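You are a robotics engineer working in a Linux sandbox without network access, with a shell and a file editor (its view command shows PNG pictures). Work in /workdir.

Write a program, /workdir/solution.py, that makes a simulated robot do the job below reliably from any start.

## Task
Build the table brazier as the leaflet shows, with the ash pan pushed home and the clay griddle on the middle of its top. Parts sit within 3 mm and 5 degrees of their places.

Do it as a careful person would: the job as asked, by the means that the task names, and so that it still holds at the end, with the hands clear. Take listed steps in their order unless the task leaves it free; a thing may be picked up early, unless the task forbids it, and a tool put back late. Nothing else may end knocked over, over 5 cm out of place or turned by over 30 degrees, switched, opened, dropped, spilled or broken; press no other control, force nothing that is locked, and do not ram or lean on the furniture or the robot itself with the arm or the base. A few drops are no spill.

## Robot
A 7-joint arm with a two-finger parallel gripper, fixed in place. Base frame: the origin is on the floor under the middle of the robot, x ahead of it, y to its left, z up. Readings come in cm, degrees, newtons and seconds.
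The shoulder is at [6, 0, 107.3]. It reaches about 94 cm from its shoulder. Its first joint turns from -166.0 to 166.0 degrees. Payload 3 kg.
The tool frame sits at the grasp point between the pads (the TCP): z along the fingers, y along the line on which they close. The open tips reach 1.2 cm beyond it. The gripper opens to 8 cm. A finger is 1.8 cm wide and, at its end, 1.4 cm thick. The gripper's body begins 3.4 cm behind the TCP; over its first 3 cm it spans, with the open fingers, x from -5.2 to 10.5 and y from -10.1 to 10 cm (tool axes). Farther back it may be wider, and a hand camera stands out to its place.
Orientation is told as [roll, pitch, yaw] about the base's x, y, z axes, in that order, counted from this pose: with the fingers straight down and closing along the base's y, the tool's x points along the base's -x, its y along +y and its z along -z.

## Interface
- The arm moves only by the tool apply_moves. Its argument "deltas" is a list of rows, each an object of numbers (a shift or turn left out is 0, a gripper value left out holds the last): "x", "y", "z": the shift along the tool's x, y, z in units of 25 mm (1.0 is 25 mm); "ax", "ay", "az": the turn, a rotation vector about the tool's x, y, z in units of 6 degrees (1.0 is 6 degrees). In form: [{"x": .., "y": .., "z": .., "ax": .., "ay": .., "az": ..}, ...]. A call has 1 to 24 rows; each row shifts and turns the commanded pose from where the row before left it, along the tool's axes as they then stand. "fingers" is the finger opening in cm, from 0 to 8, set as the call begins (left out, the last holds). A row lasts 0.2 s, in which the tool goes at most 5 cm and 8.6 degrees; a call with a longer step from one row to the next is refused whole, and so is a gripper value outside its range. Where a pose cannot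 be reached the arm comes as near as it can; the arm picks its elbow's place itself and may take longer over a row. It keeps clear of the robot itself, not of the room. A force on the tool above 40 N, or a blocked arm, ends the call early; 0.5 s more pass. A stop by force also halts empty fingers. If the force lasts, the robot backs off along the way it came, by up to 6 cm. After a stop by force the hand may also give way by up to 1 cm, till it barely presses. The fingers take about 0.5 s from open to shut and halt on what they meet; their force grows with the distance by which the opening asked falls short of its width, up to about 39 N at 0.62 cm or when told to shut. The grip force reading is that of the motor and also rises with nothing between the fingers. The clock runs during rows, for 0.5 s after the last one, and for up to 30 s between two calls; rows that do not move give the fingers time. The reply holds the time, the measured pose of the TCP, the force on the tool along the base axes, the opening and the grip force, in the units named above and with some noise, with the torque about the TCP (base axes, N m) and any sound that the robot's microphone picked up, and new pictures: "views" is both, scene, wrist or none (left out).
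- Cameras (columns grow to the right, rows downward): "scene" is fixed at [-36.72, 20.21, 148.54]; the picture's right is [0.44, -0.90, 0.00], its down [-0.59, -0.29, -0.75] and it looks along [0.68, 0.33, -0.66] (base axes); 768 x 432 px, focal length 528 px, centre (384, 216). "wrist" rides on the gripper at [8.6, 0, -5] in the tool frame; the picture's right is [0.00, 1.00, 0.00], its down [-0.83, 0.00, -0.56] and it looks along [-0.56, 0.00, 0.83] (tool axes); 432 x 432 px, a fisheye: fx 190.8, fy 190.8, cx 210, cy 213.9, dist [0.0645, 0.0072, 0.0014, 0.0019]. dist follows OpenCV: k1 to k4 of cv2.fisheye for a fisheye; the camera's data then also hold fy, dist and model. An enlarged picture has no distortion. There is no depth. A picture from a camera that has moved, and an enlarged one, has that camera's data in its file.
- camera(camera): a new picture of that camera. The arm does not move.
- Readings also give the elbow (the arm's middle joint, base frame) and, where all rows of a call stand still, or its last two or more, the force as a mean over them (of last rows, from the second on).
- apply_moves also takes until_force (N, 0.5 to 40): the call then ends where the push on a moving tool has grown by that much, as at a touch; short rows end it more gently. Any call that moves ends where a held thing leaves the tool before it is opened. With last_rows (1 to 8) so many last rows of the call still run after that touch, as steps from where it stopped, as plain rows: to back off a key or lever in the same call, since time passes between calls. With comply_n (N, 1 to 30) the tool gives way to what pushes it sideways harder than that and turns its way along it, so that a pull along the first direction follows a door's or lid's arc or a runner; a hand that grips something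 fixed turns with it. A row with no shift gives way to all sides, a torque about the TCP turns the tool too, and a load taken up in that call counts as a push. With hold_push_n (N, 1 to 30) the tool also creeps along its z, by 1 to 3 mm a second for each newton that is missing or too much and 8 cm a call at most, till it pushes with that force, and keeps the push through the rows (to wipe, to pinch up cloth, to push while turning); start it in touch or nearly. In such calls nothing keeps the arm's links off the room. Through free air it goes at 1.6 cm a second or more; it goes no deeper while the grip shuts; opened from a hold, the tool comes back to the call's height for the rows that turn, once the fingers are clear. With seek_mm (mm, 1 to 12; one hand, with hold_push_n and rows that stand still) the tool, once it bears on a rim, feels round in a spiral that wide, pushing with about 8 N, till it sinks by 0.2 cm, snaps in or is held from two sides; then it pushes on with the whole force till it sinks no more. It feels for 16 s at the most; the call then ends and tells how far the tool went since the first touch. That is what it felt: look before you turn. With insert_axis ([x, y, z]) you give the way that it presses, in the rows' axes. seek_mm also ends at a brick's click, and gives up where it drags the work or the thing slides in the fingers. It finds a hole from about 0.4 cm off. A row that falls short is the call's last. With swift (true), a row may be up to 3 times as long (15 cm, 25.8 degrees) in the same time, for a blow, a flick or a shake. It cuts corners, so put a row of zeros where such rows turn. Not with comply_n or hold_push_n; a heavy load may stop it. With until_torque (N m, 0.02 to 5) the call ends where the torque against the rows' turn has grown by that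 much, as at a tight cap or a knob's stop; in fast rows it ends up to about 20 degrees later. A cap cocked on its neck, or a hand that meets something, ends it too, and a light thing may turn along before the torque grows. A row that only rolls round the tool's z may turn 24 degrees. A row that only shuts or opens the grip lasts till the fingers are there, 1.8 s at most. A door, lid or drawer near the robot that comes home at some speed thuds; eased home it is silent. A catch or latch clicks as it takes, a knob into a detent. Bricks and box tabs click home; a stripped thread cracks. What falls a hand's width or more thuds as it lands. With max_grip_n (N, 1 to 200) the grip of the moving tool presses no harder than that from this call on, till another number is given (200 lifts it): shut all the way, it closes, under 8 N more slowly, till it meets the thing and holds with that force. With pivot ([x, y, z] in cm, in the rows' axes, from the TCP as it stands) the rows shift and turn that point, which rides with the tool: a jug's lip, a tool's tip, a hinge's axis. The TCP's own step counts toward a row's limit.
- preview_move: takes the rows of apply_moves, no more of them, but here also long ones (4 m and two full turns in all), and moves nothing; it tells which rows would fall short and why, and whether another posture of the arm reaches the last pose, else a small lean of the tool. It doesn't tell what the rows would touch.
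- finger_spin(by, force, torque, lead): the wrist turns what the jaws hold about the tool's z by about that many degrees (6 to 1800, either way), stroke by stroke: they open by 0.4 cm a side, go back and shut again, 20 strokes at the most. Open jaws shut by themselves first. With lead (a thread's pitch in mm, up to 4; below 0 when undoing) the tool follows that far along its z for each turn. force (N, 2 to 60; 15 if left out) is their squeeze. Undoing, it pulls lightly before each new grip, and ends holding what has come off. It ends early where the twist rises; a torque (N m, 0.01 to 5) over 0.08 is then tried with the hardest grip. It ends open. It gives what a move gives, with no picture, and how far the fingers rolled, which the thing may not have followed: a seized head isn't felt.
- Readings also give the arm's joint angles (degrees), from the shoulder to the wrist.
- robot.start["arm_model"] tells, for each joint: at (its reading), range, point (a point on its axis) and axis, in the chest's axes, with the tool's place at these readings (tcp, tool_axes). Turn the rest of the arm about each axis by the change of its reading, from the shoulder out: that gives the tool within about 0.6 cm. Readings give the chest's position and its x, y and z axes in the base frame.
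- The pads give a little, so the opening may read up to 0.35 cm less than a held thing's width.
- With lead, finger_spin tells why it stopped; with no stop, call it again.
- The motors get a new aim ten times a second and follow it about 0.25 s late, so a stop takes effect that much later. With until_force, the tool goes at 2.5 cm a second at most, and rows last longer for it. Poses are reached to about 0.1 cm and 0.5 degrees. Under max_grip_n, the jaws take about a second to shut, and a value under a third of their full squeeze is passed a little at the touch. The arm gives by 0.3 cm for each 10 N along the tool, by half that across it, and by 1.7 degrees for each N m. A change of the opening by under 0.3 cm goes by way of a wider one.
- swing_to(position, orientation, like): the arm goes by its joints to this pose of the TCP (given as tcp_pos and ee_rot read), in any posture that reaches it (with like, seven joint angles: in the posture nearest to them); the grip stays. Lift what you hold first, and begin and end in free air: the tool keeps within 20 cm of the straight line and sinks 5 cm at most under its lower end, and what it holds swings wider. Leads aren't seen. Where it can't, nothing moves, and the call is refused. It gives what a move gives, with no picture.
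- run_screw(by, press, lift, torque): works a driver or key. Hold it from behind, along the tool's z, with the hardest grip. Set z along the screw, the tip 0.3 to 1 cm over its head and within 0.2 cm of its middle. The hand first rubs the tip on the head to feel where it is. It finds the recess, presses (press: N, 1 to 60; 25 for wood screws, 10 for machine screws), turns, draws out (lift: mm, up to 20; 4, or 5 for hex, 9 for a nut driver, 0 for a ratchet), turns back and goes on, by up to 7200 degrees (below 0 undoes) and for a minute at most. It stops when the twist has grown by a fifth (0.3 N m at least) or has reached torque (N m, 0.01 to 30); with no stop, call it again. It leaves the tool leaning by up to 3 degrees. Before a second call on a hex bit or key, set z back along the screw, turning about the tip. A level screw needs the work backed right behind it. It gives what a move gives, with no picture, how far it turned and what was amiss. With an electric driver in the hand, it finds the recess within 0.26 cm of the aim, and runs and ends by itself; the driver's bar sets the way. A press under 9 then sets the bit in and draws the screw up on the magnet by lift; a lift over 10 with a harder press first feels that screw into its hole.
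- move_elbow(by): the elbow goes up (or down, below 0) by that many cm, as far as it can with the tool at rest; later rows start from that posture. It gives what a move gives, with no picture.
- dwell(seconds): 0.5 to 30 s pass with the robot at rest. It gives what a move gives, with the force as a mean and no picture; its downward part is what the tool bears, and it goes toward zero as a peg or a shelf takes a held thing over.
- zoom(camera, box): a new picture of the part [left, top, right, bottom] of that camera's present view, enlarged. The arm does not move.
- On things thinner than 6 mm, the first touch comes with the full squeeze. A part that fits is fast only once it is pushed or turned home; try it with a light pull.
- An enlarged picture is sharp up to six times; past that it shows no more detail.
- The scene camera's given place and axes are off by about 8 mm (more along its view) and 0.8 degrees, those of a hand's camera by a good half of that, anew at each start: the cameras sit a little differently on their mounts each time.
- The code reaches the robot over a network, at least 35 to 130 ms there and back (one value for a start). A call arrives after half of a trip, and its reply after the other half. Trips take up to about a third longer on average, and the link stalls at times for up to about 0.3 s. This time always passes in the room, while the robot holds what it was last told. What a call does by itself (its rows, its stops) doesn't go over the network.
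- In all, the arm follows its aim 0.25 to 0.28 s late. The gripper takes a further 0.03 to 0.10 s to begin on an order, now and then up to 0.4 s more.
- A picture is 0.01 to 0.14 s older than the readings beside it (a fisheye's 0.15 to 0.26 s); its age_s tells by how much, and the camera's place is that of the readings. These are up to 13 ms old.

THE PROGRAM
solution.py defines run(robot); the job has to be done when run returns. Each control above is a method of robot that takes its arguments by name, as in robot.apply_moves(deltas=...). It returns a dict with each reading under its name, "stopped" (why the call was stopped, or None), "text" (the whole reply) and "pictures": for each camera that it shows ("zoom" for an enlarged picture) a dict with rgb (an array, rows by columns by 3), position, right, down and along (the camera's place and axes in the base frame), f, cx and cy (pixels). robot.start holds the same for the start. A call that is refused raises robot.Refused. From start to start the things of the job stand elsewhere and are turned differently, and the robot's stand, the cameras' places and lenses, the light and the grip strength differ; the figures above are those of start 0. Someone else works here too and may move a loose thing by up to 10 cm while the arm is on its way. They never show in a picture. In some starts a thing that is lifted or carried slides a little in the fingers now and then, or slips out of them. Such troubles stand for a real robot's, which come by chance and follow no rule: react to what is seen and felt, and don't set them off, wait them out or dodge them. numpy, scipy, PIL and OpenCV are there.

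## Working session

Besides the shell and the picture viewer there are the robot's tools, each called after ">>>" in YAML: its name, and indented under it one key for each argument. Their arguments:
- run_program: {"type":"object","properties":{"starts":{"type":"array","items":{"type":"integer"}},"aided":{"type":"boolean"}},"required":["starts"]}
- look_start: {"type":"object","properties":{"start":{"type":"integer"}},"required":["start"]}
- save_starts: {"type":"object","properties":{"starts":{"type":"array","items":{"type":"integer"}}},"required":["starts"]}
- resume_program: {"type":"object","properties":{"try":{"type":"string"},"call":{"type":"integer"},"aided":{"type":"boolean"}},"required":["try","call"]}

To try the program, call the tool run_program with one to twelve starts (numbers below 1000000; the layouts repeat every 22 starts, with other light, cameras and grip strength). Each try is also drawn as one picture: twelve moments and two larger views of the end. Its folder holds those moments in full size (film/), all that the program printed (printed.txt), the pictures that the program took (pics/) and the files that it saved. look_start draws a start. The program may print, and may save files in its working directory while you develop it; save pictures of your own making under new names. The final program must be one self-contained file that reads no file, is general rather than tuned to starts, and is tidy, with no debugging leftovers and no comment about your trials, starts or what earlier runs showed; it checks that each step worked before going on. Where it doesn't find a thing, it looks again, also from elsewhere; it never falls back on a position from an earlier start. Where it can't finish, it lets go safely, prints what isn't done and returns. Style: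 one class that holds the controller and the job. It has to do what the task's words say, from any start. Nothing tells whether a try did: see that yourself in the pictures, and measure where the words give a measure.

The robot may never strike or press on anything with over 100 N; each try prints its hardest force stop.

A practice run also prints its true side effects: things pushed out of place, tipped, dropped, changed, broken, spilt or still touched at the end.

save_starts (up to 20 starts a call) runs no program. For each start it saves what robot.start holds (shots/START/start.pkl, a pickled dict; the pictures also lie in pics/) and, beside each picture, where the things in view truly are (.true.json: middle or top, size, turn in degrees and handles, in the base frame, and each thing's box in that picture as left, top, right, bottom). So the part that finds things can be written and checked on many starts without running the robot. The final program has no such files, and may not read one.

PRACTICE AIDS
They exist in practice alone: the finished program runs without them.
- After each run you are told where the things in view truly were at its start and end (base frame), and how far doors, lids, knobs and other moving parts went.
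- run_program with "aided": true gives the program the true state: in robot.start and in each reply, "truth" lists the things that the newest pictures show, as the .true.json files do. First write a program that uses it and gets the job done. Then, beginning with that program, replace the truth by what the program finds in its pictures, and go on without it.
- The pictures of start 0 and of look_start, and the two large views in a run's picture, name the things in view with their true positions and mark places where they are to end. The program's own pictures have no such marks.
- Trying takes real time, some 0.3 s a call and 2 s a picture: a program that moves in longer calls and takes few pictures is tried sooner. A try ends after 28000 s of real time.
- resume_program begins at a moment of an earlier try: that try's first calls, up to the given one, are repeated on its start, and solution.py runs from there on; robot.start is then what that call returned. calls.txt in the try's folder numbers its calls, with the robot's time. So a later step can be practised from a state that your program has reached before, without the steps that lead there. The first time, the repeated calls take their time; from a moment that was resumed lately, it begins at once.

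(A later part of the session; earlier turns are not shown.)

```bash
cd /workdir; cat src/i_look* src/j_plan*; cat work/debug.py work/make.py
```

```text
    # ------------------------------------------------------------ looking

    def view_of(self, picture, name):
        seat = shift(*picture["position"])
        seat[:3, :3] = Rotation.from_matrix(np.c_[picture["right"], picture["down"], picture["along"]]).as_matrix()
        if name == "wrist":
            self.bias = inverse(self.reading()) @ seat @ inverse(CAMERA_MOUNT)
        boxes = hand_boxes(self.reply["grip_width"])
        rgb = cv2.GaussianBlur((picture["rgb"] * self.gains[name]).astype(np.float32), (0, 0), 0.7)
        return Record(rgb=rgb, name=name, seat=seat, f=picture["f"], cx=picture["cx"], cy=picture["cy"], dist=picture.get("dist"),
                      cone=np.cos(np.radians(61)), camera=seat @ self.lenses[name],
                      hand=(self.tool(), np.delete(boxes, [3, 4], 0) if name == "wrist" else boxes))

    def first_view(self, name):
        return self.view_of(self.robot.start["pictures"][name], name)

    def balance(self, view, patch):
        """Takes out a camera's colour cast by a grey patch, whose pose is given."""
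        points = carry(inverse(view.camera) @ patch, list(product(np.linspace(-1, 1, 9), np.linspace(-4, 4, 17), [0])))
        logs = np.median(np.log(sample(view.rgb, project(view, points)[None])[0] + 6), 0)
        self.gains[view.name] *= np.exp(np.clip(NEUTRAL - logs + logs[1], -0.15, 0.15))

    def enlarge(self, view, points):
        """An enlargement round these points, as a list of one view or none."""
        local = carry(inverse(view.camera), points)
        pixels = project(view, local)
        pixels = pixels[in_picture(view, local, pixels, 0)]
        if len(pixels) < 2:
            return []
        size = np.array(view.rgb.shape[1::-1])
        half = np.clip(np.ptp(pixels, axis=0).max() / 2 + 10, 36, 160)
        centre = np.clip((pixels.min(0) + pixels.max(0)) / 2, half, size - half)
        box = [int(value) for value in np.r_[centre - half, centre + half]]
        return [self.view_of(self.robot.zoom(camera=view.name, box=box)["pictures"]["zoom"], view.name)]

    def look(self, *targets):
        """The hand camera's view, and an enlargement of each set of points."""
        self.rest(views="wrist")
        view = self.view_of(self.reply["pictures"]["wrist"], "wrist")
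        return [view] + [close for points in targets for close in self.enlarge(view, points)]

    def stance(self, target, distance, azimuth, elevation):
        """The tool pose from which the hand camera sees a point well clear of the fingers."""
        bearing = heading(target - self.arm.points[0]) + azimuth
        return (shift(*target) @ turn(Z, bearing) @ turn(Y, elevation - 65) @ DOWN @ turn(Y, -25)
                @ shift(z=-distance) @ turn(Y, 25) @ shift(*-CAMERA_MOUNT[:3, 3]))

    def look_round(self, target, stances, *targets):
        """Views of a point from those of the stances that the arm can take."""
        views = []
        for stance in stances:
            pose = self.stance(target, *stance)
            if self.ease([[pose]], 8, blocks_of(self.others()))[0] > 0.7:
                self.travel(pose)
                views += self.look(*targets)
        return views

    def find_base(self):
        scene = self.robot.start["pictures"]["scene"]
        aim = scene["position"] + np.multiply(scene["along"], (TABLE_GUESS - scene["position"][2]) / scene["along"][2])
        shoulder, first = shift(*self.arm.points[0]), self.first_view("wrist")
        self.balance(first, first.seat @ inverse(CAMERA_MOUNT) @ shift(2.3, 0, -5) @ turn(Y, 90))      # the hand's own body
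        for swing, radius in ((0, 50), (-25, 55), (25, 45), (-55, 50), (55, 50)):
            self.travel(shoulder @ turn(Z, heading(aim - shoulder[:3, 3]) + swing) @ shift(radius, 0, 5) @ DOWN, fingers=8.0)
            views = self.look()
            base = search(views, "base", np.r_[self.tool()[:2, 3], TABLE_GUESS], 28, [])
            if base and base.score > SURE["base"]:
                return base, views
        raise RuntimeError("the base is nowhere to be seen")

    def calibrate(self):
        """Measures the base, and with it how the cameras sit. Gives the views that it took."""
        self.base, views = self.find_base()
        base = self.base
        for view in views[0], self.first_view("scene"):
            self.balance(view, base.pose @ shift(z=FLOOR))
        leaflet = thing("leaflet", base.pose @ LEAFLET)
        self.things = [base, leaflet]
        stances = ((23, 80, 62), (22, 0, 85), (26, 0, 48), (23, -80, 62))
        views += self.look_round(carry(base.pose, (0, 0, 7)), stances, points_of(base))
        base.pose, lens = fit(views[1:], base.part, base.pose, (2, 2, 2, 0, 0, 10), ROUGH + FINE, [],
                              lens_freedom=(0.5, 0.5, 0.5, 1, 1, 1))
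        self.lenses["wrist"] = lens
        for view in views:
            view.camera = view.seat @ lens
        if support(views[1:], base.part, base.pose, [])[0] < SURE["base"]:
            raise RuntimeError("the base could not be measured")
        self.table = table_edge([view for view in views[1:] if view.dist is not None], base, screens_of([base]))
        leaflet.pose, _ = fit(views, leaflet.part, base.pose @ LEAFLET, (2, 2, 0.1, 3, 0.1, 3), (2.5, 2) + ROUGH,
                              screens_of([base]))
        return views

    def missing(self):
        kinds = list(KIT)
        for kind in self.done + [item.kind for item in self.things]:
            if kind in kinds:
                kinds.remove(kind)
        return kinds

    def on_table(self, item):
        return carry(inverse(self.table.pose), middle(item))[1] > -1 and lowest(blocks_of([item])) > self.level() - 1

    def spot(self, views, centre, radius, strictness):
        """Adds those of the missing parts that the views show."""
        wide = [view for view in views if view.dist is not None]
        for kind in self.missing() if wide else ():
            item = search(wide, kind, centre, radius, self.others())
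            if item and item.score > strictness * convincing(item) and self.on_table(item):
                self.things.append(item)

    def survey(self, views):
        """Looks over the table until the whole kit is found."""
        rounds = ((((20, 2), (30, -45, 75)), ((32, 8), (34, 0, 60)), ((20, 4), (31, 45, 68))),
                  (((-20, 3), (32, 0, 75)), ((18, -3), (26, 0, 88)), ((36, 0), (30, -30, 72)), ((22, 12), (30, 20, 65))),
                  (((-22, 8), (28, 40, 65)), ((0, 12), (27, -60, 75)), ((20, -4), (27, -70, 60)), ((38, 0), (28, 40, 65))))
        for spots, strictness in zip(rounds, (1, 0.9, 0.7)):
            if self.missing():
                for (x, y), stance in spots:
                    views = views + self.look_round(carry(self.base.pose, (x, y, 0)), [stance])
                self.spot(views, carry(self.base.pose, (10, 3, 0)), 45, strictness)

    def viewpoint(self, item, tried):
        """The stance that shows most of an item, and from a side that was not yet tried."""
        target, points = middle(item), points_of(item)[::7]
        options = [self.stance(target, distance, azimuth, elevation) for distance in (20, 26)
                   for azimuth in range(-90, 91, 30) for elevation in (45, 60, 75)]
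        merits = np.minimum(self.ease([[pose] for pose in options], 8, blocks_of(self.others())), 1.4)
        for n, pose in enumerate(options):
            eye = carry(pose, CAMERA_MOUNT[:3, 3])
            seen = 1 - hidden(points, eye, screens_of(self.others(item))).mean()
            fresh = min([np.linalg.norm(unit(eye - target) - unit(old - target)) for old in tried] + [0.6])
            facing = min(abs(unit(eye - target) @ item.pose[:3, 1]), 0.4) if item.kind.endswith("wall") else 0
            merits[n] += 3 * (seen + fresh + facing) - np.linalg.norm(eye - target) / 20 - 9 * (merits[n] < 0.6)
        return options[int(np.argmax(merits))]

    def remeasure(self, item, views, radius=0):
        """Corrects an item's pose from fresh views, searching this far round it too. Tells whether it was found."""
        others = self.others(item)
        screens, guesses = screens_of(others), [item]
        if item.kind == "grate" and not item.placed:
            guesses += [thing(item.kind, item.pose @ slot, item.fallen) for slot in NEXT_SLOTS[1:]]
        if radius:
            guesses += filter(None, [search(views, item.kind, np.r_[middle(item)[:2], self.level()], radius, others)])
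        fits = [settled(views, guess, ROUGH[2:] + FINE[3:], screens) for guess in guesses]
        fits[0] = rocked(views, fits[0], screens)
        found = max(fits, key=lambda fitted: fitted.score + 0.04 * (fitted is fits[0]))
        latest = settled([view for view in views if np.array_equal(view.seat, views[-1].seat)], found, (), screens)
        faint = 0.4 if item.kind == "pierced wall" and not item.fallen else 0.8
        if found.score < convincing(found) or latest.count > 40 and latest.score < faint * convincing(found):
            return False
        become(item, found)
        return True

    def locate(self, item, place):
        """Looks at an item and corrects its pose. Gives the views.

        What has fallen, or was put on the base and seems out of place, is looked at from a second side.
        """
        views, tried = [], []
        for _ in range(4):
            before = middle(item)
            self.travel(self.viewpoint(item, tried))
            views += self.look(points_of(item))
            tried.append(views[-1].camera[:3, 3])
            if item.placed:
                self.follow_base(views)
            if item.fallen and len(tried) < 2:
                continue
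            if not self.remeasure(item, views, 0 if item.placed and len(tried) < 2 else 14):
                views = views[-2:]
            elif np.linalg.norm(middle(item) - before) > 4:
                tried = []
            elif len(tried) > 1 or not item.placed or self.offset(item, place) > 1.5 or self.at_home(item, place):
                for other in filter(lies, self.others(item)):
                    if np.linalg.norm(middle(other) - middle(item)) < 15:
                        self.remeasure(other, views)
                item.lost_at, self.mirages = None, []
                return views
        self.dropped = item
        raise RuntimeError(f"the {item.kind} is not where it was")

    def find_again(self):
        """Looks round for the item that has fallen or is lost, however it may lie now, and at what it may have moved.

        Where an earlier find proved false, the search begins once more at the place where the item was lost.
        """
        item, self.dropped = self.dropped, None
        self.things, views, best = self.others(item), [], None
        if item.lost_at is not None:
            self.mirages.append(middle(item))
        centre = np.r_[middle(item)[:2], self.level()] if item.lost_at is None else item.lost_at
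        centre = centre + max(4 - carry(inverse(self.table.pose), centre)[1], 0) * self.table.pose[:3, 1]

        def credit(fitted):
            refuted = sum(np.linalg.norm(middle(fitted) - mirage) < 2 for mirage in self.mirages)
            remote = max(np.linalg.norm(middle(fitted)[:2] - centre[:2]) - 10, 0)
            return fitted.score - 0.05 * fitted.fallen - 0.1 * refuted - remote / 100

        for stances, radius in zip(SEARCH_STANCES, (14, 24)):
            views += self.look_round(centre + 5 * Z, stances)
            if not views:
                continue
            self.follow_base(views)
            others = self.others()
            found = [search(views, item.kind, centre, radius, others), search_fallen(views, item.kind, centre, radius, others)]
            for place in (place for kind, place in STEPS[len(self.done):][:2] if kind == item.kind):
                pose = self.base.pose @ place @ shift(y=-PAN_SHORT * (item.kind == "ash pan"))
                found.append(settled(views, thing(item.kind, pose, placed=True), ROUGH[1:] + FINE[3:], screens_of(others)))
            found = [fitted for fitted in found if fitted and self.on_table(fitted) and fitted.score > convincing(fitted)]
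            best = max(found, key=credit, default=None)
            if best and (credit(best) > convincing(best) + 0.05 or radius > 20):
                best.lost_at = centre
                self.things.append(best)
                break
        for other in self.others(self.base, best) if views else ():
            if np.linalg.norm(middle(other) - centre) < 24 and other.kind in KIT:
                self.remeasure(other, views)

    def from_afar(self, item):
        """The fixed camera's view of an item, trued up on the base, as a list of one view or none."""
        base = self.base
        points = np.r_[points_of(item), points_of(base)]
        views = self.enlarge(self.first_view("scene"), np.r_[points + 2 * Z, points - 2 * Z])
        views = [view for view in views if true_up(view, base, screens_of(self.things, base))]
        for view in views:
            self.lenses["scene"] = inverse(view.seat) @ view.camera
        return views

    def follow_base(self, views):
        """Corrects the pose of the base, and of all that is built on it."""
        base, screens = self.base, screens_of(self.things, self.base)
        latest = [view for view in views if view.dist is not None][-1:]
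        pose, _ = fit(views, base.part, base.pose, (0.3, 0.3, 0.03, 0, 0, 1), ROUGH[3:] + FINE[3:], screens)
        share, count = support(latest, base.part, pose, screens)
        if share < 0.4 and count > 150:
            rough = [fit(latest, base.part, base.pose @ shift(x, y), FLAT, (2.5, 2) + ROUGH + FINE[4:], screens)[0]
                     for x, y in product(np.arange(-9, 10, 3), repeat=2)]
            shares = [support(latest, base.part, guess, screens)[0] for guess in rough]
            if max(shares) > max(share + 0.15, 0.45):
                pose = rough[np.argmax(shares)]
        moved = pose @ inverse(base.pose)
        for item in self.things:
            if item.placed or item is base:
                item.pose = moved @ item.pose

    def sight(self, over_base=True):
        """Measures how the held item sits in the fingers, and the base in the same pictures."""
        item, tool = self.held, self.tool()
        posts = points_of(self.base)[self.base.part.points[:, 2] > POST_TOP - 0.2]
        views = self.look(np.r_[points_of(item), posts]) if over_base else self.look()
        tool = self.tool()
        item.pose = tool @ item.in_hand
        if over_base:
            self.follow_base(views)
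            views += self.from_afar(item)
        item.pose = in_fingers(views, item, tool @ shift(z=PAD), screens_of(self.things, item))
        item.in_hand = inverse(tool) @ item.pose
        return views

    # ------------------------------------------------------------ planning

    def holds(self, item, poses, grips):
        """For each pose of an item and each grip, how well the hand comes to it. What was tried before counts less."""
< truncated lines 264-299 >
... + 0.6:
            if self.on_base(item):
                return np.abs(carry(inverse(self.base.pose), centre)[:2]).max() < 6
            return any(np.all(np.abs(carry(inverse(rack.pose), centre)[:2]) < (5.8, 4.6 if lies_flat(item) else 9))
                       for rack in self.things if rack.kind == "rack")
        return (cv2.pointPolygonTest(self.ground, tuple(centre[:2]), True) > 3
                or item.fallen and abs(carry(inverse(self.base.pose), centre)[0]) < 42
                and 2 < carry(inverse(self.table.pose), centre)[1] < 12)

    def free(self, item, poses, margin):
        """Those of the poses in which an item is borne and clear of all else."""
        obstacles = blocks_of(self.others(item))
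        return [pose for pose in poses
                if self.borne(item, pose) and clearance(blocks_at(pose, item.part.boxes), obstacles) > margin]

    def slide_for(self, item, grips, need, leans):
        """The shortest slide that brings an item within reach of one of the grips: a press and a shift, or None."""
        obstacles = blocks_of(self.others(item))
        if leans:
            ways, steps = [sign * unit(np.cross(item.pose[:3, 1], Z)) for sign in (1, -1)], np.arange(2, 5.1, 0.5)
            presses = [shove for way in ways for shove in shoves_for(item, way)]
        else:
            ways, steps = [self.base.pose[:3, :3] @ turn(Z, angle)[:3, 0] for angle in range(0, 360, 15)], np.arange(2, 27, 2)
            presses = presses_for(item, outward(self.arm, item.pose), heading(self.base.pose[:3, 0]))
        for press, merit in zip(presses, self.holds(item, [np.eye(4)], presses)[0]):
            press.merit = min(merit, 1) - press.cost if merit > need else -9
        presses = sorted((press for press in presses if press.merit > -9), key=lambda press: -press.merit)[:80]
        margin, best = min(0.8, clearance(blocks_of([item]), obstacles)) - 0.2, (-9, None)
        grips = list({np.array([grip.pose] + grip.rise).tobytes(): grip for grip in grips}.values())
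        costs = np.array([grip.cost for grip in grips]) - min(grip.cost for grip in grips)
        for length in steps if presses else ():
            poses = [dragged(item, presses[0], length * way) for way in ways]
            kept = [bool(self.free(item, [pose], margin - 0.2 * leans)) for pose in poses]
            ways, poses = list(compress(ways, kept)), list(compress(poses, kept))
            if not ways or best[0] > 1.2 - length / 20:
                break
            merits = self.holds(item, poses, grips)
            merits = np.where(merits > need, np.minimum(merits, 1.2) - costs / 2, -9).max(1)
            for n in np.argsort(-merits)[:4]:
                if merits[n] - length / 20 > best[0] + 0.01:
                    fitting = [press for press in presses if press.way is None or press.way is ways[n]]
                    offset = (length + LAG * (not leans)) * ways[n]
                    chains = [[shift(*part * offset) @ press.pose for part in (1, 0.66, 0.33)] for press in fitting]
                    usable = np.flatnonzero(self.ease(chains, 0, obstacles) > need)
                    if len(usable):
                        best = merits[n] - length / 20, (fitting[usable[0]], offset)
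        return best[1]

    def resting_places(self, item):
        """Poses in which an item can be put down: on the table, but a wall on its side in the rack, to lean on its handle."""
        if item.kind == "handle wall":
            leanings = [half @ shift(y=-0.38) @ turn(X, -28) @ turn(Y, -90 * side) @ shift(6.3 * side, 0, -WALL_HEIGHT / 2)
                        for half in QUARTERS[::2] for side in (1, -1)]
            poses = [rack.pose @ shift(x, y, RACK_FLOOR + 0.2) @ leaning for rack in self.things if rack.kind == "rack"
                     for x in (0, 2.5, -2.5) for y in RACK_GAPS for leaning in leanings]
            return self.free(item, [pose for pose in poses if pose[:3, 1] @ self.table.pose[:3, 1] > 0], 0)
        rest = RESTS[item.kind][0][0]
        return self.free(item, [self.base.pose @ shift(x, y) @ turn(Z, yaw) @ rest for x in range(-40, 51, 3)
                                for y in range(-20, 31, 3) for yaw in range(0, 360, 30)], 1.2)

    def stopover_for(self, item, grips, need):
        """A grip and a pose at which to put an item down, so that one of these grips reaches it; or None."""
        firsts = lifts_for(item)
        firsts = [grip for grip, merit in zip(firsts, self.holds(item, [item.pose], firsts)[0]) if merit > need]
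        poses = self.resting_places(item) if firsts else []
        poses.sort(key=lambda pose: np.linalg.norm(pose[:2, 3] - item.pose[:2, 3]) + gap(pose, item.pose)[1] / 20)
        best = None
        for batch in (poses[n:n + 30] for n in range(0, len(poses), 30)):
            for pose, later in zip(batch, self.holds(item, batch, grips).max(1)):
                if later > (best[0] if best else need):
                    merits = self.holds(item, [pose], firsts)[0]
                    n = np.argmax(np.minimum(merits, 1) - [grip.cost / 2 for grip in firsts] - 9 * (merits < need))
                    if min(later, merits[n]) > (best[0] if best else need):
                        best = min(later, merits[n]), firsts[n], pose
            if best and best[0] > 0.9:
                break
        return best and best[1:]



# ================================================================ development only
import pickle, time, traceback, os, warnings; warnings.simplefilter("ignore", UserWarning)
_LOG = open('log.txt', 'w'); _N = [0]; _CALLS = [0]; _B = [None]
def _log(*a): print(*a, file=_LOG, flush=True)
def _rel(P, ref=None):
    if ref is None: ref = _B[0].base.pose if _B[0].base else np.eye(4)
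    D = inverse(ref) @ P
    return '(%.2f %.2f %.2f | %.1f %.1f %.1f)' % (*D[:3, 3], *Rotation.from_matrix(D[:3, :3]).as_euler('xyz', degrees=True))
def _overlay(v, things):
    im = np.clip(v.rgb[..., ::-1], 0, 255).astype(np.uint8).copy()
    im = cv2.resize(im, None, fx=1.5, fy=1.5, interpolation=cv2.INTER_CUBIC)
    for o in things:
        m = match(v, v.camera, o.part, o.pose, screens_of(things, o), 0.1)
        if m is None: continue
        hit = (m.clear > 0.12) & (np.abs(m.offsets) < np.maximum(1.1, 0.06 * m.scale))
        for p, h in zip(m.pixels, hit): cv2.circle(im, tuple(np.round(((p + .5) * 1.5 - .5) * 8).astype(int)), 8, (0, 255, 0) if h else (255, 0, 255), -1, cv2.LINE_AA, 3)
    return im
def _save(label, views, things):
    ims = [_overlay(v, things) for v in views[-6:]]
    if not ims: return
    h = max(i.shape[0] for i in ims)
    _N[0] += 1; name = 'd%03d_%s' % (_N[0], label.replace(' ', '_'))
    cv2.imwrite(name + '.jpg', np.hstack([np.pad(i, ((0, h - i.shape[0]), (0, 0), (0, 0))) for i in ims]))
    pickle.dump(([dict(vars(v), rgb=np.round(v.rgb).astype(np.uint8)) for v in views], _state(_B[0])), open(name + '.pkl', 'wb'))
    return name
def _state(b):
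    return dict(lenses=b.lenses, bias=b.bias, things=[{k: (vars(v) if isinstance(v, Record) else v) for k, v in vars(t).items() if k != 'part'} for t in b.things],
                held=[t is b.held for t in b.things], dropped=[t is b.dropped for t in b.things], rest={k: v for k, v in vars(b).items() if k not in ('robot', 'reply', 'arm', 'bias', 'lenses', 'things', 'base', 'held', 'dropped', 'scene', 'calibrate', 'survey', 'table', '_truth', 'troubles') and not callable(v)}, table=b.table.pose)
class _Robot:
    def __init__(s, r): s.r = r; s.start = r.start; s.Refused = r.Refused
    def __getattr__(s, n):
        def f(**k):
            r = getattr(s.r, n)(**k); _CALLS[0] += 1
            if n not in ('zoom', 'camera', 'preview_move'):
                T = shift(*r['tcp_pos']); T[:3, :3] = Rotation.from_euler('xyz', r['ee_rot'], degrees=True).as_matrix()
                _log('   #%d t%.1f %s%s %s' % (_CALLS[0], r['t'], n[:5], len(k.get('deltas', '')), {a: (round(v, 2) if isinstance(v, float) else v) for a, v in k.items() if a != 'deltas'}), _rel(T), 'F', r.get('mean force', r['ft_force']), 'T', r['wrist_torque'], 'w', r['grip_width'], r['grasp_force'],
                     'q', np.round(r['joint angles']).astype(int).tolist() if len(k.get('deltas', '')) > 6 else '', r['stopped'] or '',
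                     ' '.join(l for l in r['text'].split('\n') if any(w in l for w in ('reach', 'sound', 'heard', 'thud', 'click', 'short'))))
            if r.get('truth'): _B[0]._truth = r['truth']
            return r
        return f
def _truth_of(kind):
    return [(t['centre'], t['yaw'], t['tilt']) for t in getattr(_B[0], '_truth', []) if kind in t['name']]
def _err(it):
    T = _truth_of(it.kind)
    if not T: return ''
    c, yaw, tilt = min(T, key=lambda t: np.linalg.norm(middle(it) - t[0]))
    return 'err %s tilt %.0f/%d' % ((middle(it) - c).round(1), slant(it.pose[:3, 2]), tilt)
def _wrap(name, before=None, after=None):
    f = getattr(Builder, name, None)
    if f is None: return
    def g(self, *a, **k):
        ctx = before(self, *a, **k) if before else None
        try: r = f(self, *a, **k)
        except RuntimeError as e:
            if not getattr(e, 'told', 0): _log('RAISE in', name, e); e.told = 1
            raise
        if after: after(self, ctx, r, *a, **k)
        return r
    setattr(Builder, name, g)
_VIEWS = [[]]
_wrap('look', after=lambda s, c, r, *a, **k: _VIEWS.__setitem__(0, r))
_wrap('calibrate', after=lambda s, c, r: _log('CAL', _rel(s.base.pose, np.eye(4)), 'lens', _rel(s.lenses['wrist'], np.eye(4)), 'table', _rel(s.table.pose)))
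_wrap('spot', after=lambda s, c, r, views, *a: _log('SPOT', _save('spot', [v for v in views if v.dist is not None], s.things), 'missing', s.missing(), *['\n     %s %.2f %s' % (t.kind, getattr(t, 'score', 0), _rel(t.pose)) for t in s.things]))
_wrap('remeasure', before=lambda s, it, v, *a, **k: it.pose, after=lambda s, c, r, it, v, *a, **k: _log('REMEASURE', it.kind, r, _rel(it.pose), 'change', _rel(it.pose, c), _err(it), _save('re_' + it.kind, v, s.things)))
def _sight(s, c, r, *a, **k):
    it = s.held
    _log('SIGHT', it.kind, 'base', _rel(s.base.pose, c[1]), 'item', _rel(it.pose), 'from grip', _rel(it.in_hand @ it.grip.carried, np.eye(4)), ['%.2f/%d' % support([v], it.part, it.pose, screens_of(s.things, it), True) for v in r], _err(it), _save('sight_' + it.kind, r, s.things))
_wrap('sight', before=lambda s, *a, **k: (s.held.in_hand, s.base.pose), after=_sight)
_wrap('follow_base', before=lambda s, *a: s.base.pose, after=lambda s, c, r, v: _log('   BASE', _rel(s.base.pose, c), '%.2f/%d' % support(v, s.base.part, s.base.pose, screens_of(s.things, s.base))))
_wrap('slide', before=lambda s, it, press, off, *a: _log('SLIDE', it.kind, _rel(press.pose @ DOWN), (off @ s.base.pose[:3, :3]).round(1), 'shove' * (press.way is not None)))
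_ALL = [[]]
_wrap('look_round', after=lambda s, c, r, *a, **k: _ALL[0].extend(r))
def _again(s):
    _log('AGAIN call', _CALLS[0]); pickle.dump(_state(s), open('state%d.pkl' % _CALLS[0], 'wb')); _ALL[0] = []; return s.dropped
_wrap('find_again', before=_again, after=lambda s, c, r: _log('FOUND', *['%s %.2f %s fallen %s placed %s %s' % (t.kind, t.score, _rel(t.pose), t.fallen, t.placed, _err(t)) for t in s.things[-1:] if t.kind == c.kind and hasattr(t, 'score')], _save('again', _ALL[0], s.things)))
_wrap('glide', after=lambda s, c, r, *a, **k: _log('      @', _rel(s.held.pose)) if s.held else None)
_wrap('sweep', after=lambda s, c, r, *a: _log('SWEEP', r, _rel(s.held.pose)))
_wrap('route', after=lambda s, c, r, *a: _log('   route %.1f %d' % (r[0], len(r[1]))) if r[0] < -0.2 else None)
_wrap('take', before=lambda s, it, grip, *a: _log('TAKE', it.kind, _rel(grip.carried @ DOWN, np.eye(4)), 'open', grip.opening, 'scoop %.0f short %.1f' % (gap(grip.pose, grip.carried)[1], grip.short)))
def _install(s, work, *a, **k):
    if a: _log('INSTALL', a[0], 'call', _CALLS[0], 'cpu %.0f' % time.process_time()); pickle.dump(_state(s), open('state%d.pkl' % _CALLS[0], 'wb'))
_wrap('persist', before=_install)
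Builder.install = lambda s, *a: s.persist(s.work_on, *a)
def _round(s, *a, **k):
    _log('ROUND call', _CALLS[0]); pickle.dump(_state(s), open('state%d.pkl' % _CALLS[0], 'wb'))
_wrap('choose', before=_round)
for _n in ('push_home', 'put_down', 'travel', 'enter', 'sink', 'let_go', 'locate', 'advance'): _wrap(_n)
_print = print
def print(*a, **k):
    if k or a[0].__class__ is str and a[0].startswith(('calls', 'Not done')): _print(*a, **k)
    else: _log('PRINT', *a)
def run(robot):
    b = _B[0] = Builder(_Robot(robot)); t0 = time.time()
    try:
        if RESUME:
            import base64
            st = pickle.loads(base64.b64decode(RESUME[1])); _CALLS[0] = RESUME[0] + 1
            b.lenses, b.bias = st['lenses'], st['bias']; vars(b).update(st['rest']); b.arm = Record(**st['arm'])
            b.things = [Record(part=(FALLEN if t.get('fallen') else SHAPES)[t['kind']], **{k: (Record(**v) if isinstance(v, dict) else v) for k, v in t.items()}) for t in st['things']]
            for t in b.things: t.fallen = getattr(t, 'fallen', False); t.lost_at = getattr(t, 'lost_at', None)
            b.dropped = next((t for t, d in zip(b.things, st.get('dropped', [hasattr(t, 'origin') for t in b.things])) if d), None)
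            b.base = b.things[0]; b.table.pose = st.get('table', b.base.pose @ shift(y=-18.9))
            for t in b.things: t.pose[:3, :3] = Rotation.from_matrix(t.pose[:3, :3]).as_matrix()
            if 'done' not in st['rest']:
                n = sum(t.placed for t in b.things); b.things = [t for t in b.things if not t.placed]; b.done = [k for k, _ in STEPS[:n]]
            for k, p in STEPS[:len(b.done)]: b.base.part = joined(b.base.part, SHAPES[k], p)
            b.calibrate = lambda *a: []
            b.robot.start = dict(b.robot.start, pictures=robot.camera(camera='scene')['pictures'])
        EXPERIMENT(b)
    except Exception:
        traceback.print_exc(file=_LOG); _print(traceback.format_exc()[-100:])
    print('calls', _CALLS[0], 't', b.reply['t'], 'real %.0f cpu %.0f' % (time.time() - t0, time.process_time()))
def EXPERIMENT(b):
    if RESUME: all(b.install(*step) for step in STEPS[len(b.done):])
    else: b.build()
RESUME = None
import sys,glob,pickle,base64
src=''.join(open(f).read() for f in sorted(glob.glob('/workdir/src/*.py')))
a=sys.argv[1:]
if 'final' not in a:
    src+=open('/workdir/work/debug.py').read()
    for x in a:
        if x.endswith('.py'): src+=open(x).read()
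        if ':' in x:
            run,call=x.split(':')
            st=pickle.load(open(f'/workdir/runs/{run}/state{call}.pkl','rb'))
            from dev import load
            st['arm']=vars(load('a','e')['arm_from'](pickle.load(open('/workdir/shots/0/start.pkl','rb'))))
            src=src.replace('self.arm = arm_from(robot.start)','self.arm = None')
            src+=f'RESUME=({call},{base64.b64encode(pickle.dumps(st))!r})\n'
open('/workdir/solution.py','w').write(src)
compile(src,'s','exec');print(len(src.split('\n')),'lines')
```

```bash
cd /workdir; cat src/a_head* src/c_parts* src/g_plan*
```

```text
"""Builds the table brazier.

Every part is found by fitting its shape to the hand camera's pictures, once on the
table and once more in the fingers, and is then brought home under force control.
Lengths are in cm, angles in degrees, poses are 4 x 4 matrices in the robot's frame.
"""
from itertools import compress, product
from types import SimpleNamespace as Record

import cv2
import numpy as np
from numpy.linalg import inv as inverse
from scipy import ndimage
from scipy.spatial import KDTree
from scipy.spatial.transform import Rotation

X, Y, Z = np.eye(3)


# ---------------------------------------------------------------- poses

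def shift(x=0.0, y=0.0, z=0.0):
    pose = np.eye(4)
    pose[:3, 3] = x, y, z
    return pose


def turn(axis, degrees):
    pose = np.eye(4)
    pose[:3, :3] = cv2.Rodrigues(np.radians(degrees) * np.asarray(axis, float))[0]
    return pose


def nudge(step):
    """The pose of a shift (cm) and a rotation vector (radians)."""
    pose = shift(*step[:3])
    pose[:3, :3] = cv2.Rodrigues(np.array(step[3:], float))[0]
    return pose


def carry(pose, points):
    return np.asarray(points, float) @ pose[:3, :3].T + pose[:3, 3]


def rotation_vector(matrix):
    return Rotation.from_matrix(matrix[:3, :3]).as_rotvec()


def gap(a, b):
    """Distance and angle between two poses."""
    between = inverse(a) @ b
    return np.linalg.norm(between[:3, 3]), np.degrees(np.linalg.norm(rotation_vector(between)))


def aside(a, b):
    """How far the one pose is from lying straight above the other; a turn counts at 6 cm from its axis."""
    return np.linalg.norm(a[:2, 3] - b[:2, 3]) + gap(a, b)[1] / 10


def heading(vector):
    return np.degrees(np.arctan2(vector[1], vector[0]))


def slant(vector):
    """Angle between a unit vector and straight up."""
    return np.degrees(np.arccos(np.clip(vector[2], -1, 1)))


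def wrap(degrees):
    return (degrees + 180) % 360 - 180


def unit(vector):
    return vector / np.maximum(np.linalg.norm(vector, axis=-1, keepdims=True), 1e-9)


# ---------------------------------------------------------------- the kit

FLOOR, POST_TOP, PIN_TOP = 1.8, 10.9, 11.9     # heights on the base, from the table
GROOVE = 6.6                                   # from the base's middle to a wall's plane
WALL_HEIGHT, LEDGE = 9.0, 3.8                  # from a wall's lower edge
SHEET = 0.12                                   # half a wall's thickness
HANDLE_OUT, HANDLE_UP = 1.7, 6.8
RACK_FLOOR, RACK_TOP, RACK_SLOTS = 0.8, 2.2, (-6.0, -2.75, 0.45, 5.05)
RACK_GAPS = (-4.38, -1.15)                     # the narrow ones between its slots
FRAME_HEIGHT = 2.1
WALL_WEIGHT = 2.3                              # newtons, of the heaviest
UPRIGHT = turn(X, 90)
QUARTERS = [turn(Z, angle) for angle in (0, 90, 180, 270)]


def fourfold(corner):
    return [tuple(carry(quarter, (*point, 0))[:2]) for quarter in QUARTERS for point in corner]


def rounded_square(half, radius):
    return fourfold(circle(half - radius, half - radius, radius, 8)[:3])


def base_shape():
    """Origin on the table amid the posts; the apron points along -y."""
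    plate = rounded_square(7.8, 0.8)
    plate[9:9] = [(-5, -7.8), (-5, -10.5), (5, -10.5), (5, -7.8)]
    solids = [prism(plate, 1.2, FLOOR - 0.02, IRON, blocks=[(-7.8, 7.8, -7.8, 7.8), (-5, 5, -10.5, -7.8)])]
    for quarter in QUARTERS:
        solids += [block(5.8, 7.39, 5.8, 7.39, FLOOR, POST_TOP - 0.01, IRON, place=quarter, ends=(1,)),
                   prism(circle(6.95, 6.95, 0.3, 12), POST_TOP, PIN_TOP - 0.12, ANY, place=quarter, ends=(1,))]
    return shape(*solids)


def wall_shape(tint, notch=False, handle=False):
    """Origin amid the lower edge, z up, y towards the outside. Bare steel mirrors, so its top edge shines."""
    plate = [(6, 0), (6.3, 0.6), (6.3, WALL_HEIGHT), (-6.3, WALL_HEIGHT), (-6.3, 0.6), (-6, 0)]
    blocks = None
    if notch:
        plate += [(-4.3, 0), (-4.3, 3), (4.3, 3), (4.3, 0)]
        blocks = [(-6.3, 6.3, 3, WALL_HEIGHT), (-6.3, -4.3, 0, 3), (4.3, 6.3, 0, 3)]
    solids = [prism(plate, -SHEET, SHEET, tint, place=UPRIGHT, blocks=blocks)]
    if tint == ANY:
        solids.append(block(-6.3, 6.3, -SHEET, SHEET, WALL_HEIGHT + 0.002, WALL_HEIGHT + 0.004, SHINE))
    if handle:
        rod = circle(0, 0, 0.17, 12)
        solids += [block(-4, 4, -1.5, -0.1, LEDGE - 0.25, LEDGE, tint),
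                   prism(rod, -2.1, 2.1, METAL, place=shift(0, HANDLE_OUT, HANDLE_UP) @ turn(Y, 90), ends=())]
        solids += [prism(rod, 0.1, 1.3, METAL, place=shift(x, 0, HANDLE_UP) @ turn(X, -90), ends=())
                   for x in (-2.5, 2.5)]
    return shape(*solids)


def cornered(wall):
    """A wall with the short edges across its corners: all that tells how it sits when it is seen edge on."""
    def across(z, faces, shade):
        edges = [[(side * 6.3, y, z), (side * 6.3, y + 0.01, z), *(unit(np.array(pair, float)) * (side, 1, 1))]
                 for side in (1, -1) for y in np.linspace(-0.03, 0.02, 8) for pair in faces]
        return Record(edges=np.array(edges), tint=shade, boxes=[(4 * Z, 4 * Z)])
    corners = shape(across(WALL_HEIGHT, [(X, Z), (X, -Z)], ANY), across(0.6, [(5 * X + Z, 2 * X - Z)], wall.tints[0]))
    return joined(wall, corners, np.eye(4))


def pan_shape():
    """Origin under the middle of the front plate's back; the tray lies along +y."""
    return shape(block(-3.98, 3.98, 0, 12.03, 0, 2.32, METAL), block(-4.8, 4.8, -0.22, 0, 0, 3.4, RED),
                 block(-0.65, 0.65, -2.72, -0.22, 0.5, 2.48, BROWN))


def grate_shape():
    """The fin stands along x."""
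    slots = [rectangle(x - 0.4, x + 0.4, y, y + 4.2) for x in np.arange(-3, 4) * 1.5 for y in (-5, 0.8)]
    return shape(prism(fourfold([(6.3, 5.65), (5.65, 5.65), (5.65, 6.3)]), 0, 0.4, IRON, holes=slots),
                 block(-1.3, 1.3, -0.48, 0.48, 0.4, 3, IRON, ends=(1,)), spacing=0.4)


def frame_shape():
    holes = [rounded_square(5.2, 0.3)] + [circle(x, y, 0.4, 12) for x, y in fourfold([(6.95, 6.95)])]
    bands = [(-7.8, 7.8, 5.2, 7.8), (-7.8, 7.8, -7.8, -5.2), (5.2, 7.8, -5.2, 5.2), (-7.8, -5.2, -5.2, 5.2)]
    return shape(prism(rounded_square(7.8, 0.5), 0, 0.3, RED, holes=holes, blocks=bands),
                 *[block(5.32, 7.68, -0.28, 0.28, 0.3, FRAME_HEIGHT - 0.03, RED, place=quarter, ends=(1,))
                   for quarter in QUARTERS])


def griddle_shape():
    """The lugs stand on the x axis."""
    dish = [(-x, x, -y, y) for x, y in ((8.0, 2.1), (7.1, 4.2), (5.8, 5.8), (4.2, 7.1), (2.1, 8.0))]
    rim = prism(circle(0, 0, 8.3, 90), 1.25, 1.28, CLAY, blocks=dish)
    rim.boxes.append(((-5.2, -5.2, 0), (5.2, 5.2, 1.2)))
    return shape(rim, *[block(7.25, 8.1, -1.5, 1.5, 1.3, 2.95, CLAY, place=half, ends=(1,)) for half in QUARTERS[::2]])


def rack_shape():
    ribs = [block(-7.46, 7.46, y + side - 0.28, y + side + 0.28, RACK_FLOOR, RACK_TOP, ANY, ends=(1,))
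            for y in RACK_SLOTS for side in (-0.48, 0.48)]
    return shape(block(-7.5, 7.5, -8, 8, 0, RACK_FLOOR, ANY), *ribs, spacing=0.6)


def leaflet_shape():
    """Origin amid the lower edge; the board lies in the x-y plane and faces +z."""
    return shape(block(-21, 21, 0, 30, -0.3, 0, PAPER), spacing=1.0)


def table_shape():
    """Origin on the front edge, which alone is drawn; y points inwards."""
    front = Record(edges=np.array([[(-45, 0, 0), (45, 0, 0), -Y, Z]], float), tint=ANY, boxes=[((-99, 0, -75), (99, 199, 0))])
    return shape(front, spacing=1.0)


SHAPES = {"base": base_shape(), "pierced wall": wall_shape(ANY), "handle wall": wall_shape(BLUE, handle=True),
          "draught wall": wall_shape(RED, notch=True), "ash pan": pan_shape(), "grate": grate_shape(),
          "pot frame": frame_shape(), "griddle": griddle_shape(), "rack": rack_shape(),
          "leaflet": leaflet_shape(), "table": table_shape()}
FALLEN = {**SHAPES, "pierced wall": wall_shape(METAL)}
HOLES = np.array([(1.4 * column, 0, z) for z in (5.5, 7.0) for column in range(-3, 4)])
VENTS = shape(*[prism(circle(x, z, 0.28, 8)[::-1], -SHEET, SHEET, ANY, place=UPRIGHT) for x, _, z in HOLES])
LEAFLET = shift(3, 20.3, 0.45) @ turn(X, 60.6)      # where it leans, seen from the base




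# ---------------------------------------------------------------- grips and places

PAD = 0.3                                      # from the TCP to the middle of the pads
SWING = 30                                     # the hand's angle to the normal of a wall that hangs by its handle
HANG = 13                                      # the slant at which a wall's handle is straight above its lower edge
PAN_SHORT = 5.5                                # how far from home the pan is put down, to be pushed
LAG, VEER = 0.6, 0.33                          # of a slid part: cm behind the fingers, degrees for each cm of way and lever
PAN_SIDES = np.array([[(-4, 0, 0), (-3.5, 12, 2.3)], [(3.5, 0, 0), (4, 12, 2.3)], [(-4, 11.5, 0), (4, 12, 2.3)],
                      [(-4.8, -2.7, 0), (4.8, 0.3, 3.4)]])
LEANS = [(sign * tilt, 0) for tilt in (5, 10, 20, 30, 37, 44) for sign in (1, -1)] + [(0, 0), (0, -15), (0, 15)]
SCOOPS = ((0, 1.4), (0, 2.6), (15, 3), (30, 5))      # angle and opening
WALL_PLACES = {side: turn(Z, angle) @ shift(0, GROOVE, FLOOR)
               for side, angle in (("back", 0), ("left", 90), ("front", 180), ("right", -90))}
PLACES = {"pierced wall": WALL_PLACES["back"], "draught wall": WALL_PLACES["front"],
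          "ash pan": shift(0, -GROOVE - 0.1, FLOOR), "grate": shift(z=FLOOR + LEDGE),
          "pot frame": shift(z=POST_TOP), "griddle": shift(z=POST_TOP + FRAME_HEIGHT)}
STEPS = [("pierced wall", WALL_PLACES["back"]), ("handle wall", WALL_PLACES["right"]),
         ("handle wall", WALL_PLACES["left"])] + list(PLACES.items())[1:]
ENTRIES = {"pierced wall": POST_TOP - FLOOR, "draught wall": POST_TOP - FLOOR, "handle wall": POST_TOP - FLOOR,
           "grate": POST_TOP - FLOOR - LEDGE, "pot frame": PIN_TOP - POST_TOP, "griddle": 0.0}
SYMMETRY = {"pierced wall": QUARTERS[::2], "draught wall": QUARTERS[::2], "handle wall": QUARTERS[:1],
            "ash pan": QUARTERS[:1], "grate": QUARTERS[::2], "pot frame": QUARTERS, "griddle": QUARTERS[::2]}


def pinch(x, y, floor, yaw, tilt, width, spare, cost=0.0, frame=np.eye(4)):
    """A grip whose finger tips end just above `floor`. At yaw 0 it closes along the part's y.

    The open hand comes to `pose`, from above or for the last `run_in` cm along its fingers. It then feels
    `feel` cm deeper, or goes through the poses of `scoop`, and shuts. Lifted, it holds the part in `carried`.
    The part may hang `aslant` on its way, and is let go `short` cm above its place.
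    """
    lean = np.radians(abs(tilt))
    height = floor + (TIP - PAD) * np.cos(lean) + 0.9 * np.sin(lean)
    pose = frame @ shift(x, y, height) @ turn(Z, yaw) @ DOWN @ turn(Y, tilt) @ shift(z=-PAD)
    play = (0.4, 0.06, 0.3, 0.15, 4, 0.3) if width < 0.5 else (0.4, 0.15, 0.4, 3, 6, 1.5)
    return Record(pose=pose, carried=pose, run_in=0, feel=0, scoop=[], rise=[], aslant=False, short=0, width=width,
                  opening=width + spare, release=width + spare, cost=cost + abs(tilt) / 60, play=play)


def approach(grip, pose):
    """The tool poses by which the open hand comes to its grip on a part that has this pose."""
    goal = pose @ grip.pose
    near = goal @ shift(z=-grip.run_in) if grip.run_in else shift(z=2.5) @ goal
    return [shift(z=3.5) @ near, near, goal]


def roomy(grips, item):
    """Those of the grips in which the hand's body keeps clear of the part itself."""
    return [grip for grip in grips if clearance(blocks_at(grip.carried, HAND), blocks_at(np.eye(4), item.part.boxes)) > 0.3]


def by_the_handle(item, yaw, tilt, steep, back):
    """A grip on the ends of a lying wall's handle.

    Lifted, the wall swings down till it meets the finger tips. Lest it pry itself out there, the hand turns
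    along with it till it is this steep, drawing back for room. Upright, its weight would turn it again, so it
    is kept hanging aslant until the grooves hold its lower edge.
    """
    def swung(degrees):
        return shift(0, 0.85, HANDLE_UP) @ turn(X, -degrees) @ shift(0, -0.85, -HANDLE_UP)

    def risen(share):
        sunk = lowest(blocks_of([item])) - lowest(blocks_at(item.pose @ swung(share * whole), item.part.boxes))
        offset = sunk * Z + share * back * (np.cross(item.pose[:3, 0], Z) + 0.4 * Z)
        return shift(*offset @ item.pose[:3, :3]) @ swung(max(share * whole - swing, 0)) @ grip.pose

    grip = pinch(0, 0, 0, yaw, 0, 5.4, 1.4, (abs(tilt - 16) + 2 * (60 - steep) + back) / 50)
    tips = shift(0, SHEET + 0.17 + 0.9 * abs(np.sin(np.radians(tilt))), HANDLE_UP - 0.1)
    grip.pose = tips @ turn(X, -90 - tilt) @ turn(Z, yaw) @ DOWN @ shift(z=-TIP)
    whole = max(steep - 90 + slant(item.pose[:3, 2]), 0)
    swing = min(SWING + tilt, whole)
    grip.carried, grip.aslant = swung(-swing) @ grip.pose, True
    grip.rise = [risen(share) for share in np.linspace(0, 1, 8)[1:]]
    return grip


def scooping(grip, edge, span, upper, angle, opening):
    """The grip, made by putting one open finger under an edge and raising the wall by this angle about the far one."""
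    def raised(degrees):
        return edge @ shift(z=-span) @ turn(X, -upper * degrees) @ shift(z=span) @ inverse(edge)

    last = raised(angle) @ grip.carried
    rises = np.linspace(0, max(angle - np.degrees(np.arcsin((opening / 2 - SHEET) / span)), 0), 4)
    track = np.array([carry(raised(rise), edge[:3, 3]) for rise in rises])
    scoop = [shift(*point - track[-1]) @ last for point in track] if angle else []
    start = shift(*-0.4 * upper * raised(angle)[:3, 1]) @ scoop[0] if angle else last
    return Record(**{**vars(grip), "pose": start, "scoop": scoop, "run_in": 2.4, "opening": opening,
                     "cost": grip.cost + angle / 120 + 0.3 * (opening < 2)})


def by_the_rim(item):
    """Grips on the top and side edges of a fallen wall. Held by its side, it slides the last way down its grooves."""
    edges = [(shift(x, 0, WALL_HEIGHT), WALL_HEIGHT, (0, 25, -25), abs(x) / 12) for x in (0, 2.4, -2.4, 4.7, -4.7)]
    edges += [(shift(6.3 * side, 0, z) @ turn(Y, 90 * side), 12.6, (0, 25, -25, 50, -50), 0.6 + (8 - z) / 4)
              for side in (1, -1) for z in (7.8, 6, 4)]
    grips = []
    for edge, span, tilts, cost in edges:
        for grip in roomy([pinch(0, 0, -1.85, yaw, tilt, 0.2, 1.1, cost, edge) for yaw in (0, 180) for tilt in tilts], item):
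            if span > WALL_HEIGHT:
                grip.short = PIN_TOP + 0.4 - FLOOR - lowest(blocks_at(grip.carried, hand_boxes(1.3)[len(HAND):]))
            hinged = lies(item) and abs((item.pose @ edge)[2, 0]) < 0.4
            grips += [scooping(grip, edge, span, np.sign(item.pose[2, 1]), angle, opening) for angle, opening in SCOOPS
                      if grip.short < 7.6 and (hinged or not angle)]
    return grips


def by_the_notch(item):
    """Grips from the notch to the top edge of a draught wall, for when it lies level. It is let go above the apron."""
    square = shift(z=6) @ turn(X, -90 * np.sign(item.pose[2, 1]))
    centre = item.pose @ square
    level = shift(*carry(centre, np.outer((3, -3), Y)).min(0) * Z + centre[:3, 3] * (1, 1, 0)) @ turn(Z, heading(centre[:3, 0]))
    grips = [pinch(x, 0, 0.6, yaw, 0, 6.0, 1.4, abs(x) / 8, square) for x in (0, 2.5, -2.5) for yaw in (0, 180)]
    return [Record(**{**vars(grip), "pose": inverse(item.pose) @ level @ inverse(square) @ grip.pose, "feel": 1.1, "short": 4.5})
            for grip in grips]


def by_the_ledge(item):
    """Grips on the ledge of a wall that lies on its handle."""
    ledge = shift(z=LEDGE - SHEET) @ UPRIGHT
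    return roomy([pinch(x, 0, 0.35, yaw, tilt, 0.2, 2.0, abs(x) / 8, ledge)
                  for x in (0, 2, -2) for yaw in (0, 180) for tilt in (0, 25, -25)], item)


def grips_for(item):
    """The ways to hold a part as it rests."""
    if item.kind.endswith("wall"):
        grips = by_the_rim(item) if item.fallen else []
        if item.kind == "handle wall" and lies(item) and item.pose[2, 1] > 0.5:
            grips += [by_the_handle(item, yaw, tilt, steep, back) for yaw in (90, -90) for tilt in range(-32, 33, 8)
                      for steep, back in ((60, 0), (60, 2.5), (42, 0))]
        elif item.kind == "draught wall" and lies_flat(item):
            grips += by_the_notch(item)
        elif not item.fallen:
            depths = (1.85,) if item.kind == "handle wall" else (3.5, 2.5, 1.7)
            grips += roomy([pinch(0, 0, WALL_HEIGHT - depth, yaw, tilt, 0.2, 1.1, (3.5 - depth) / 2)
                            for depth in depths for yaw in (0, 180) for tilt in range(-30, 31, 10)], item)
        return grips
    if item.kind == "ash pan":
        return [pinch(0, -1.6, 0.45, yaw, tilt, 1.3, 2.0) for yaw in (90, -90) for tilt in range(-42, 43, 7)]
    if item.kind == "grate":
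        return [pinch(0, 0, 1.5, yaw, tilt, 2.6 if yaw % 180 else 0.96, 2.0, 0.2 * (yaw % 180 > 0))
                for yaw in (0, 90, 180, 270) for tilt in (0, -5, 5, -15, 15, -25, 25, -35, 35, -45, 45)]
    if item.kind == "pot frame":
        return [pinch(6.5, 0, 0.5, yaw, tilt, 2.36, 1.8, frame=quarter)
                for quarter in QUARTERS for yaw in (90, -90) for tilt in (-15, 0, 15)]
    return [pinch(7.68, 0, 1.45, yaw, tilt, 0.85, 1.8, frame=half)
            for half in QUARTERS[::2] for yaw in (90, -90) for tilt in (-15, 0, 15)]


def lifts_for(item):
    """The ways to hold a part that is to be put down again and taken anew."""
    if item.kind.endswith("wall"):
        return by_the_ledge(item) if item.kind == "handle wall" and item.pose[2, 1] < -0.5 else []
    return grips_for(item)


def presses_for(item, away, facing):
    """Tool poses in which the shut fingers bear on a part, to slide it. `away` points from the robot."""
    solid = blocks_of([item])
    if item.kind == "ash pan":
        spots, solid = [(carry(item.pose, (0, y, 0.1)), Z) for y in (6, 8.5)], blocks_at(item.pose, PAN_SIDES)
    elif item.kind == "handle wall" and item.pose[2, 1] > 0:
        spots = [(carry(item.pose, (0, HANDLE_OUT, HANDLE_UP)) + 0.2 * Z, None)]
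        spots += [(carry(item.pose, (x, SHEET, z)), item.pose[:3, 1]) for x, z in ((0, 4.2), (-3.6, 4.8), (3.6, 4.8))]
    elif item.kind == "grate":
        rim = sorted(carry(item.pose, [(*spot, 0.4) for spot in fourfold([(5.6, 0), (5.6, 2.8), (5.2, 5.2), (2.8, 5.6)])]),
                     key=away.dot)
        spots = [(carry(item.pose, 0.4 * Z) - 4.8 * away, Z), (carry(item.pose, 3 * Z), None)] + [(spot, Z) for spot in rim[:4]]
    else:
        up = np.sign(item.pose[2, 1])
        spots = [(carry(item.pose, (x, up * SHEET, z)), up * item.pose[:3, 1]) for x, z in ((0, 5.3), (-2.5, 5.3), (2.5, 5.3))]
    corners = np.array([(x, y, TIP) for x in (-0.9, 0.9) for y in (-1.4, 1.4)])
    presses = []
    for (number, (spot, normal)), yaw, (tilt, roll) in product(enumerate(spots), range(0, 360, 15), LEANS):
        pose = turn(Z, facing + yaw) @ DOWN @ turn(Y, tilt) @ turn(X, roll)
        tips = carry(pose, corners)
        depth = tips @ (Z if normal is None else normal)
        pose[:3, 3] = spot - tips[depth < depth.min() + 0.05].mean(0)
        if clearance(blocks_at(shift(z=0.5) @ pose, hand_boxes(0)), solid) > 0.3:
            presses.append(bearing(pose, 0.3 * min(number, 1) + (abs(tilt) + 2 * abs(roll)) / 90))
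    return presses


def bearing(pose, cost, way=None):
    """A pose of the shut fingers to slide a part from: on it, or beside it if they are to push it this way."""
    return Record(pose=pose, way=way, run_in=0, feel=0, scoop=[], rise=[], opening=0, cost=cost)


def dragged(item, press, offset):
    """An item's pose after a slide by this offset. A wall borne on at its handle veers, as its middle lags behind."""
    tip = carry(press.pose, TIP * Z)
    veers = item.kind == "handle wall" and press.way is None and carry(inverse(item.pose), tip)[1] > 1
    angle = veers * VEER * np.cross(tip - carry(item.pose, WALL_HEIGHT / 2 * Z), offset)[2]
    return shift(*offset + tip) @ turn(Z, angle) @ shift(*-tip) @ item.pose


def shoves_for(item, way):
    """Tool poses from which the shut fingers push a leaning wall lengthwise."""
    points, shoves = points_of(item), []
    for drop, yaw, lean in product((0.6, 1.2, 1.8, 2.6, 3.4), (0, 90, 180, 270), (0, 20, 40)):
        band = points[np.abs(points[:, 2] - points[:, 2].max() + drop) < 0.3]
        for spot, off in product(band[np.argsort(band @ way)[:1]], (0, 0.5, -0.5)):
            pose = turn(Z, heading(way)) @ turn(Y, -lean) @ turn(Z, yaw) @ DOWN
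            pose[:3, 3] = spot + off * np.cross(Z, way) + (TIP - 0.9) * Z
            blocks = lambda back: blocks_at(shift(*-back * way) @ pose, hand_boxes(0))
            back = next((back for back in np.arange(0.8, 4, 0.2) if clearance(blocks(back), blocks_of([item])) > 0.5), None)
            if back and clearance(blocks(back - 1.2)[len(HAND):], blocks_of([item])) < -0.2:
                shoves.append(bearing(shift(*-back * way) @ pose, abs(drop - 2.6) / 6 + lean / 90 + abs(off) / 2, way))
    return shoves


def pushes():
    """Tool poses, seen from the ash pan, in which the shut fingers' edge bears on the end of its knob."""
    return [shift(0, -2.72, 1.7) @ turn(X, lean) @ turn(Z, 90 * side) @ DOWN @ shift(0.9 * side, 0, -TIP)
            for lean in range(25, 61, 5) for side in (1, -1)]


def trials(kind):
    """Shifts to try one by one where a part bears on a rim instead of going in."""
    if kind.endswith("wall"):
        return [shift(x, y) for x, y in ((0, 0.05), (0, 0.2), (0, 0.1), (0.25, 0.2), (-0.25, 0.2), (0, 0.38), (0, -0.1),
                                         (0.45, 0.2), (-0.45, 0.2), (0, 0.2))]
    rings = [shift(x, y) for radius in (0.13, 0.27) for x, y in circle(0, 0, radius, 6)]
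    return [np.eye(4)] * 2 + rings


def way_home(kind, goal, short=0):
    """The poses through which a part comes to its place, or this far above it, from a start in free air."""
    if kind == "ash pan":
        return [goal @ shift(0, -y, 0.3) for y in (12.8, 9, PAN_SHORT)]
    return [shift(z=max(z * (ENTRIES[kind] + 1.2), short)) @ goal for z in (1, 0.5, 0)]


def between(start, goal, length, angle):
    """Even steps from one pose to another, none longer than these."""
    distance, turned = gap(start, goal)
    count = int(max(distance / length, turned / angle)) + 1
    step = inverse(start) @ goal
    whole = np.r_[step[:3, 3], rotation_vector(step)]
    return [start @ nudge(whole * (n + 1) / count) for n in range(count)]


def steadied(poses):
    """The poses, turned so that their lean changes evenly from the first one's to the last one's."""
    axes = np.cross(unit(np.linspace(poses[0][2, :3], poses[-1][2, :3], len(poses))), [pose[2, :3] for pose in poses])
    return [pose @ turn(unit(axis), np.degrees(np.arcsin(np.linalg.norm(axis)))) for pose, axis in zip(poses, axes)]


def lengths(poses):
    """How far along a chain each of its poses lies."""
    return np.r_[0, np.cumsum([distance for distance, _ in map(gap, poses, poses[1:])])]


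def paced(poses, length, angle):
    """Steps of an even size along a chain of poses, with a soft start and end."""
    sizes = [max(distance / length, turned / angle, 1e-6) for distance, turned in map(gap, poses, poses[1:])]
    marks = np.r_[0, np.cumsum(sizes)]
    speeds = np.ones(int(marks[-1]) + 2)
    speeds[[0, -1]] = 0.5
    steps = []
    for mark in np.cumsum(speeds) / speeds.sum() * marks[-1]:
        n = min(np.searchsorted(marks, mark, side="right") - 1, len(sizes) - 1)
        step = inverse(poses[n]) @ poses[n + 1]
        steps.append(poses[n] @ nudge(np.r_[step[:3, 3], rotation_vector(step)] * (mark - marks[n]) / sizes[n]))
    return steps


def blocks_of(things):
    return np.concatenate([blocks_at(item.pose, item.part.boxes) for item in things] + [np.zeros((0, 5, 3))])


def footprint(outline, things):
    """An outline widened to take in these things: the part of the table that is known to be there."""
    points = [np.reshape(outline, (-1, 2))] + [points_of(item)[:, :2] for item in things if not item.fallen]
    return cv2.convexHull(np.concatenate(points).astype(np.float32))
```

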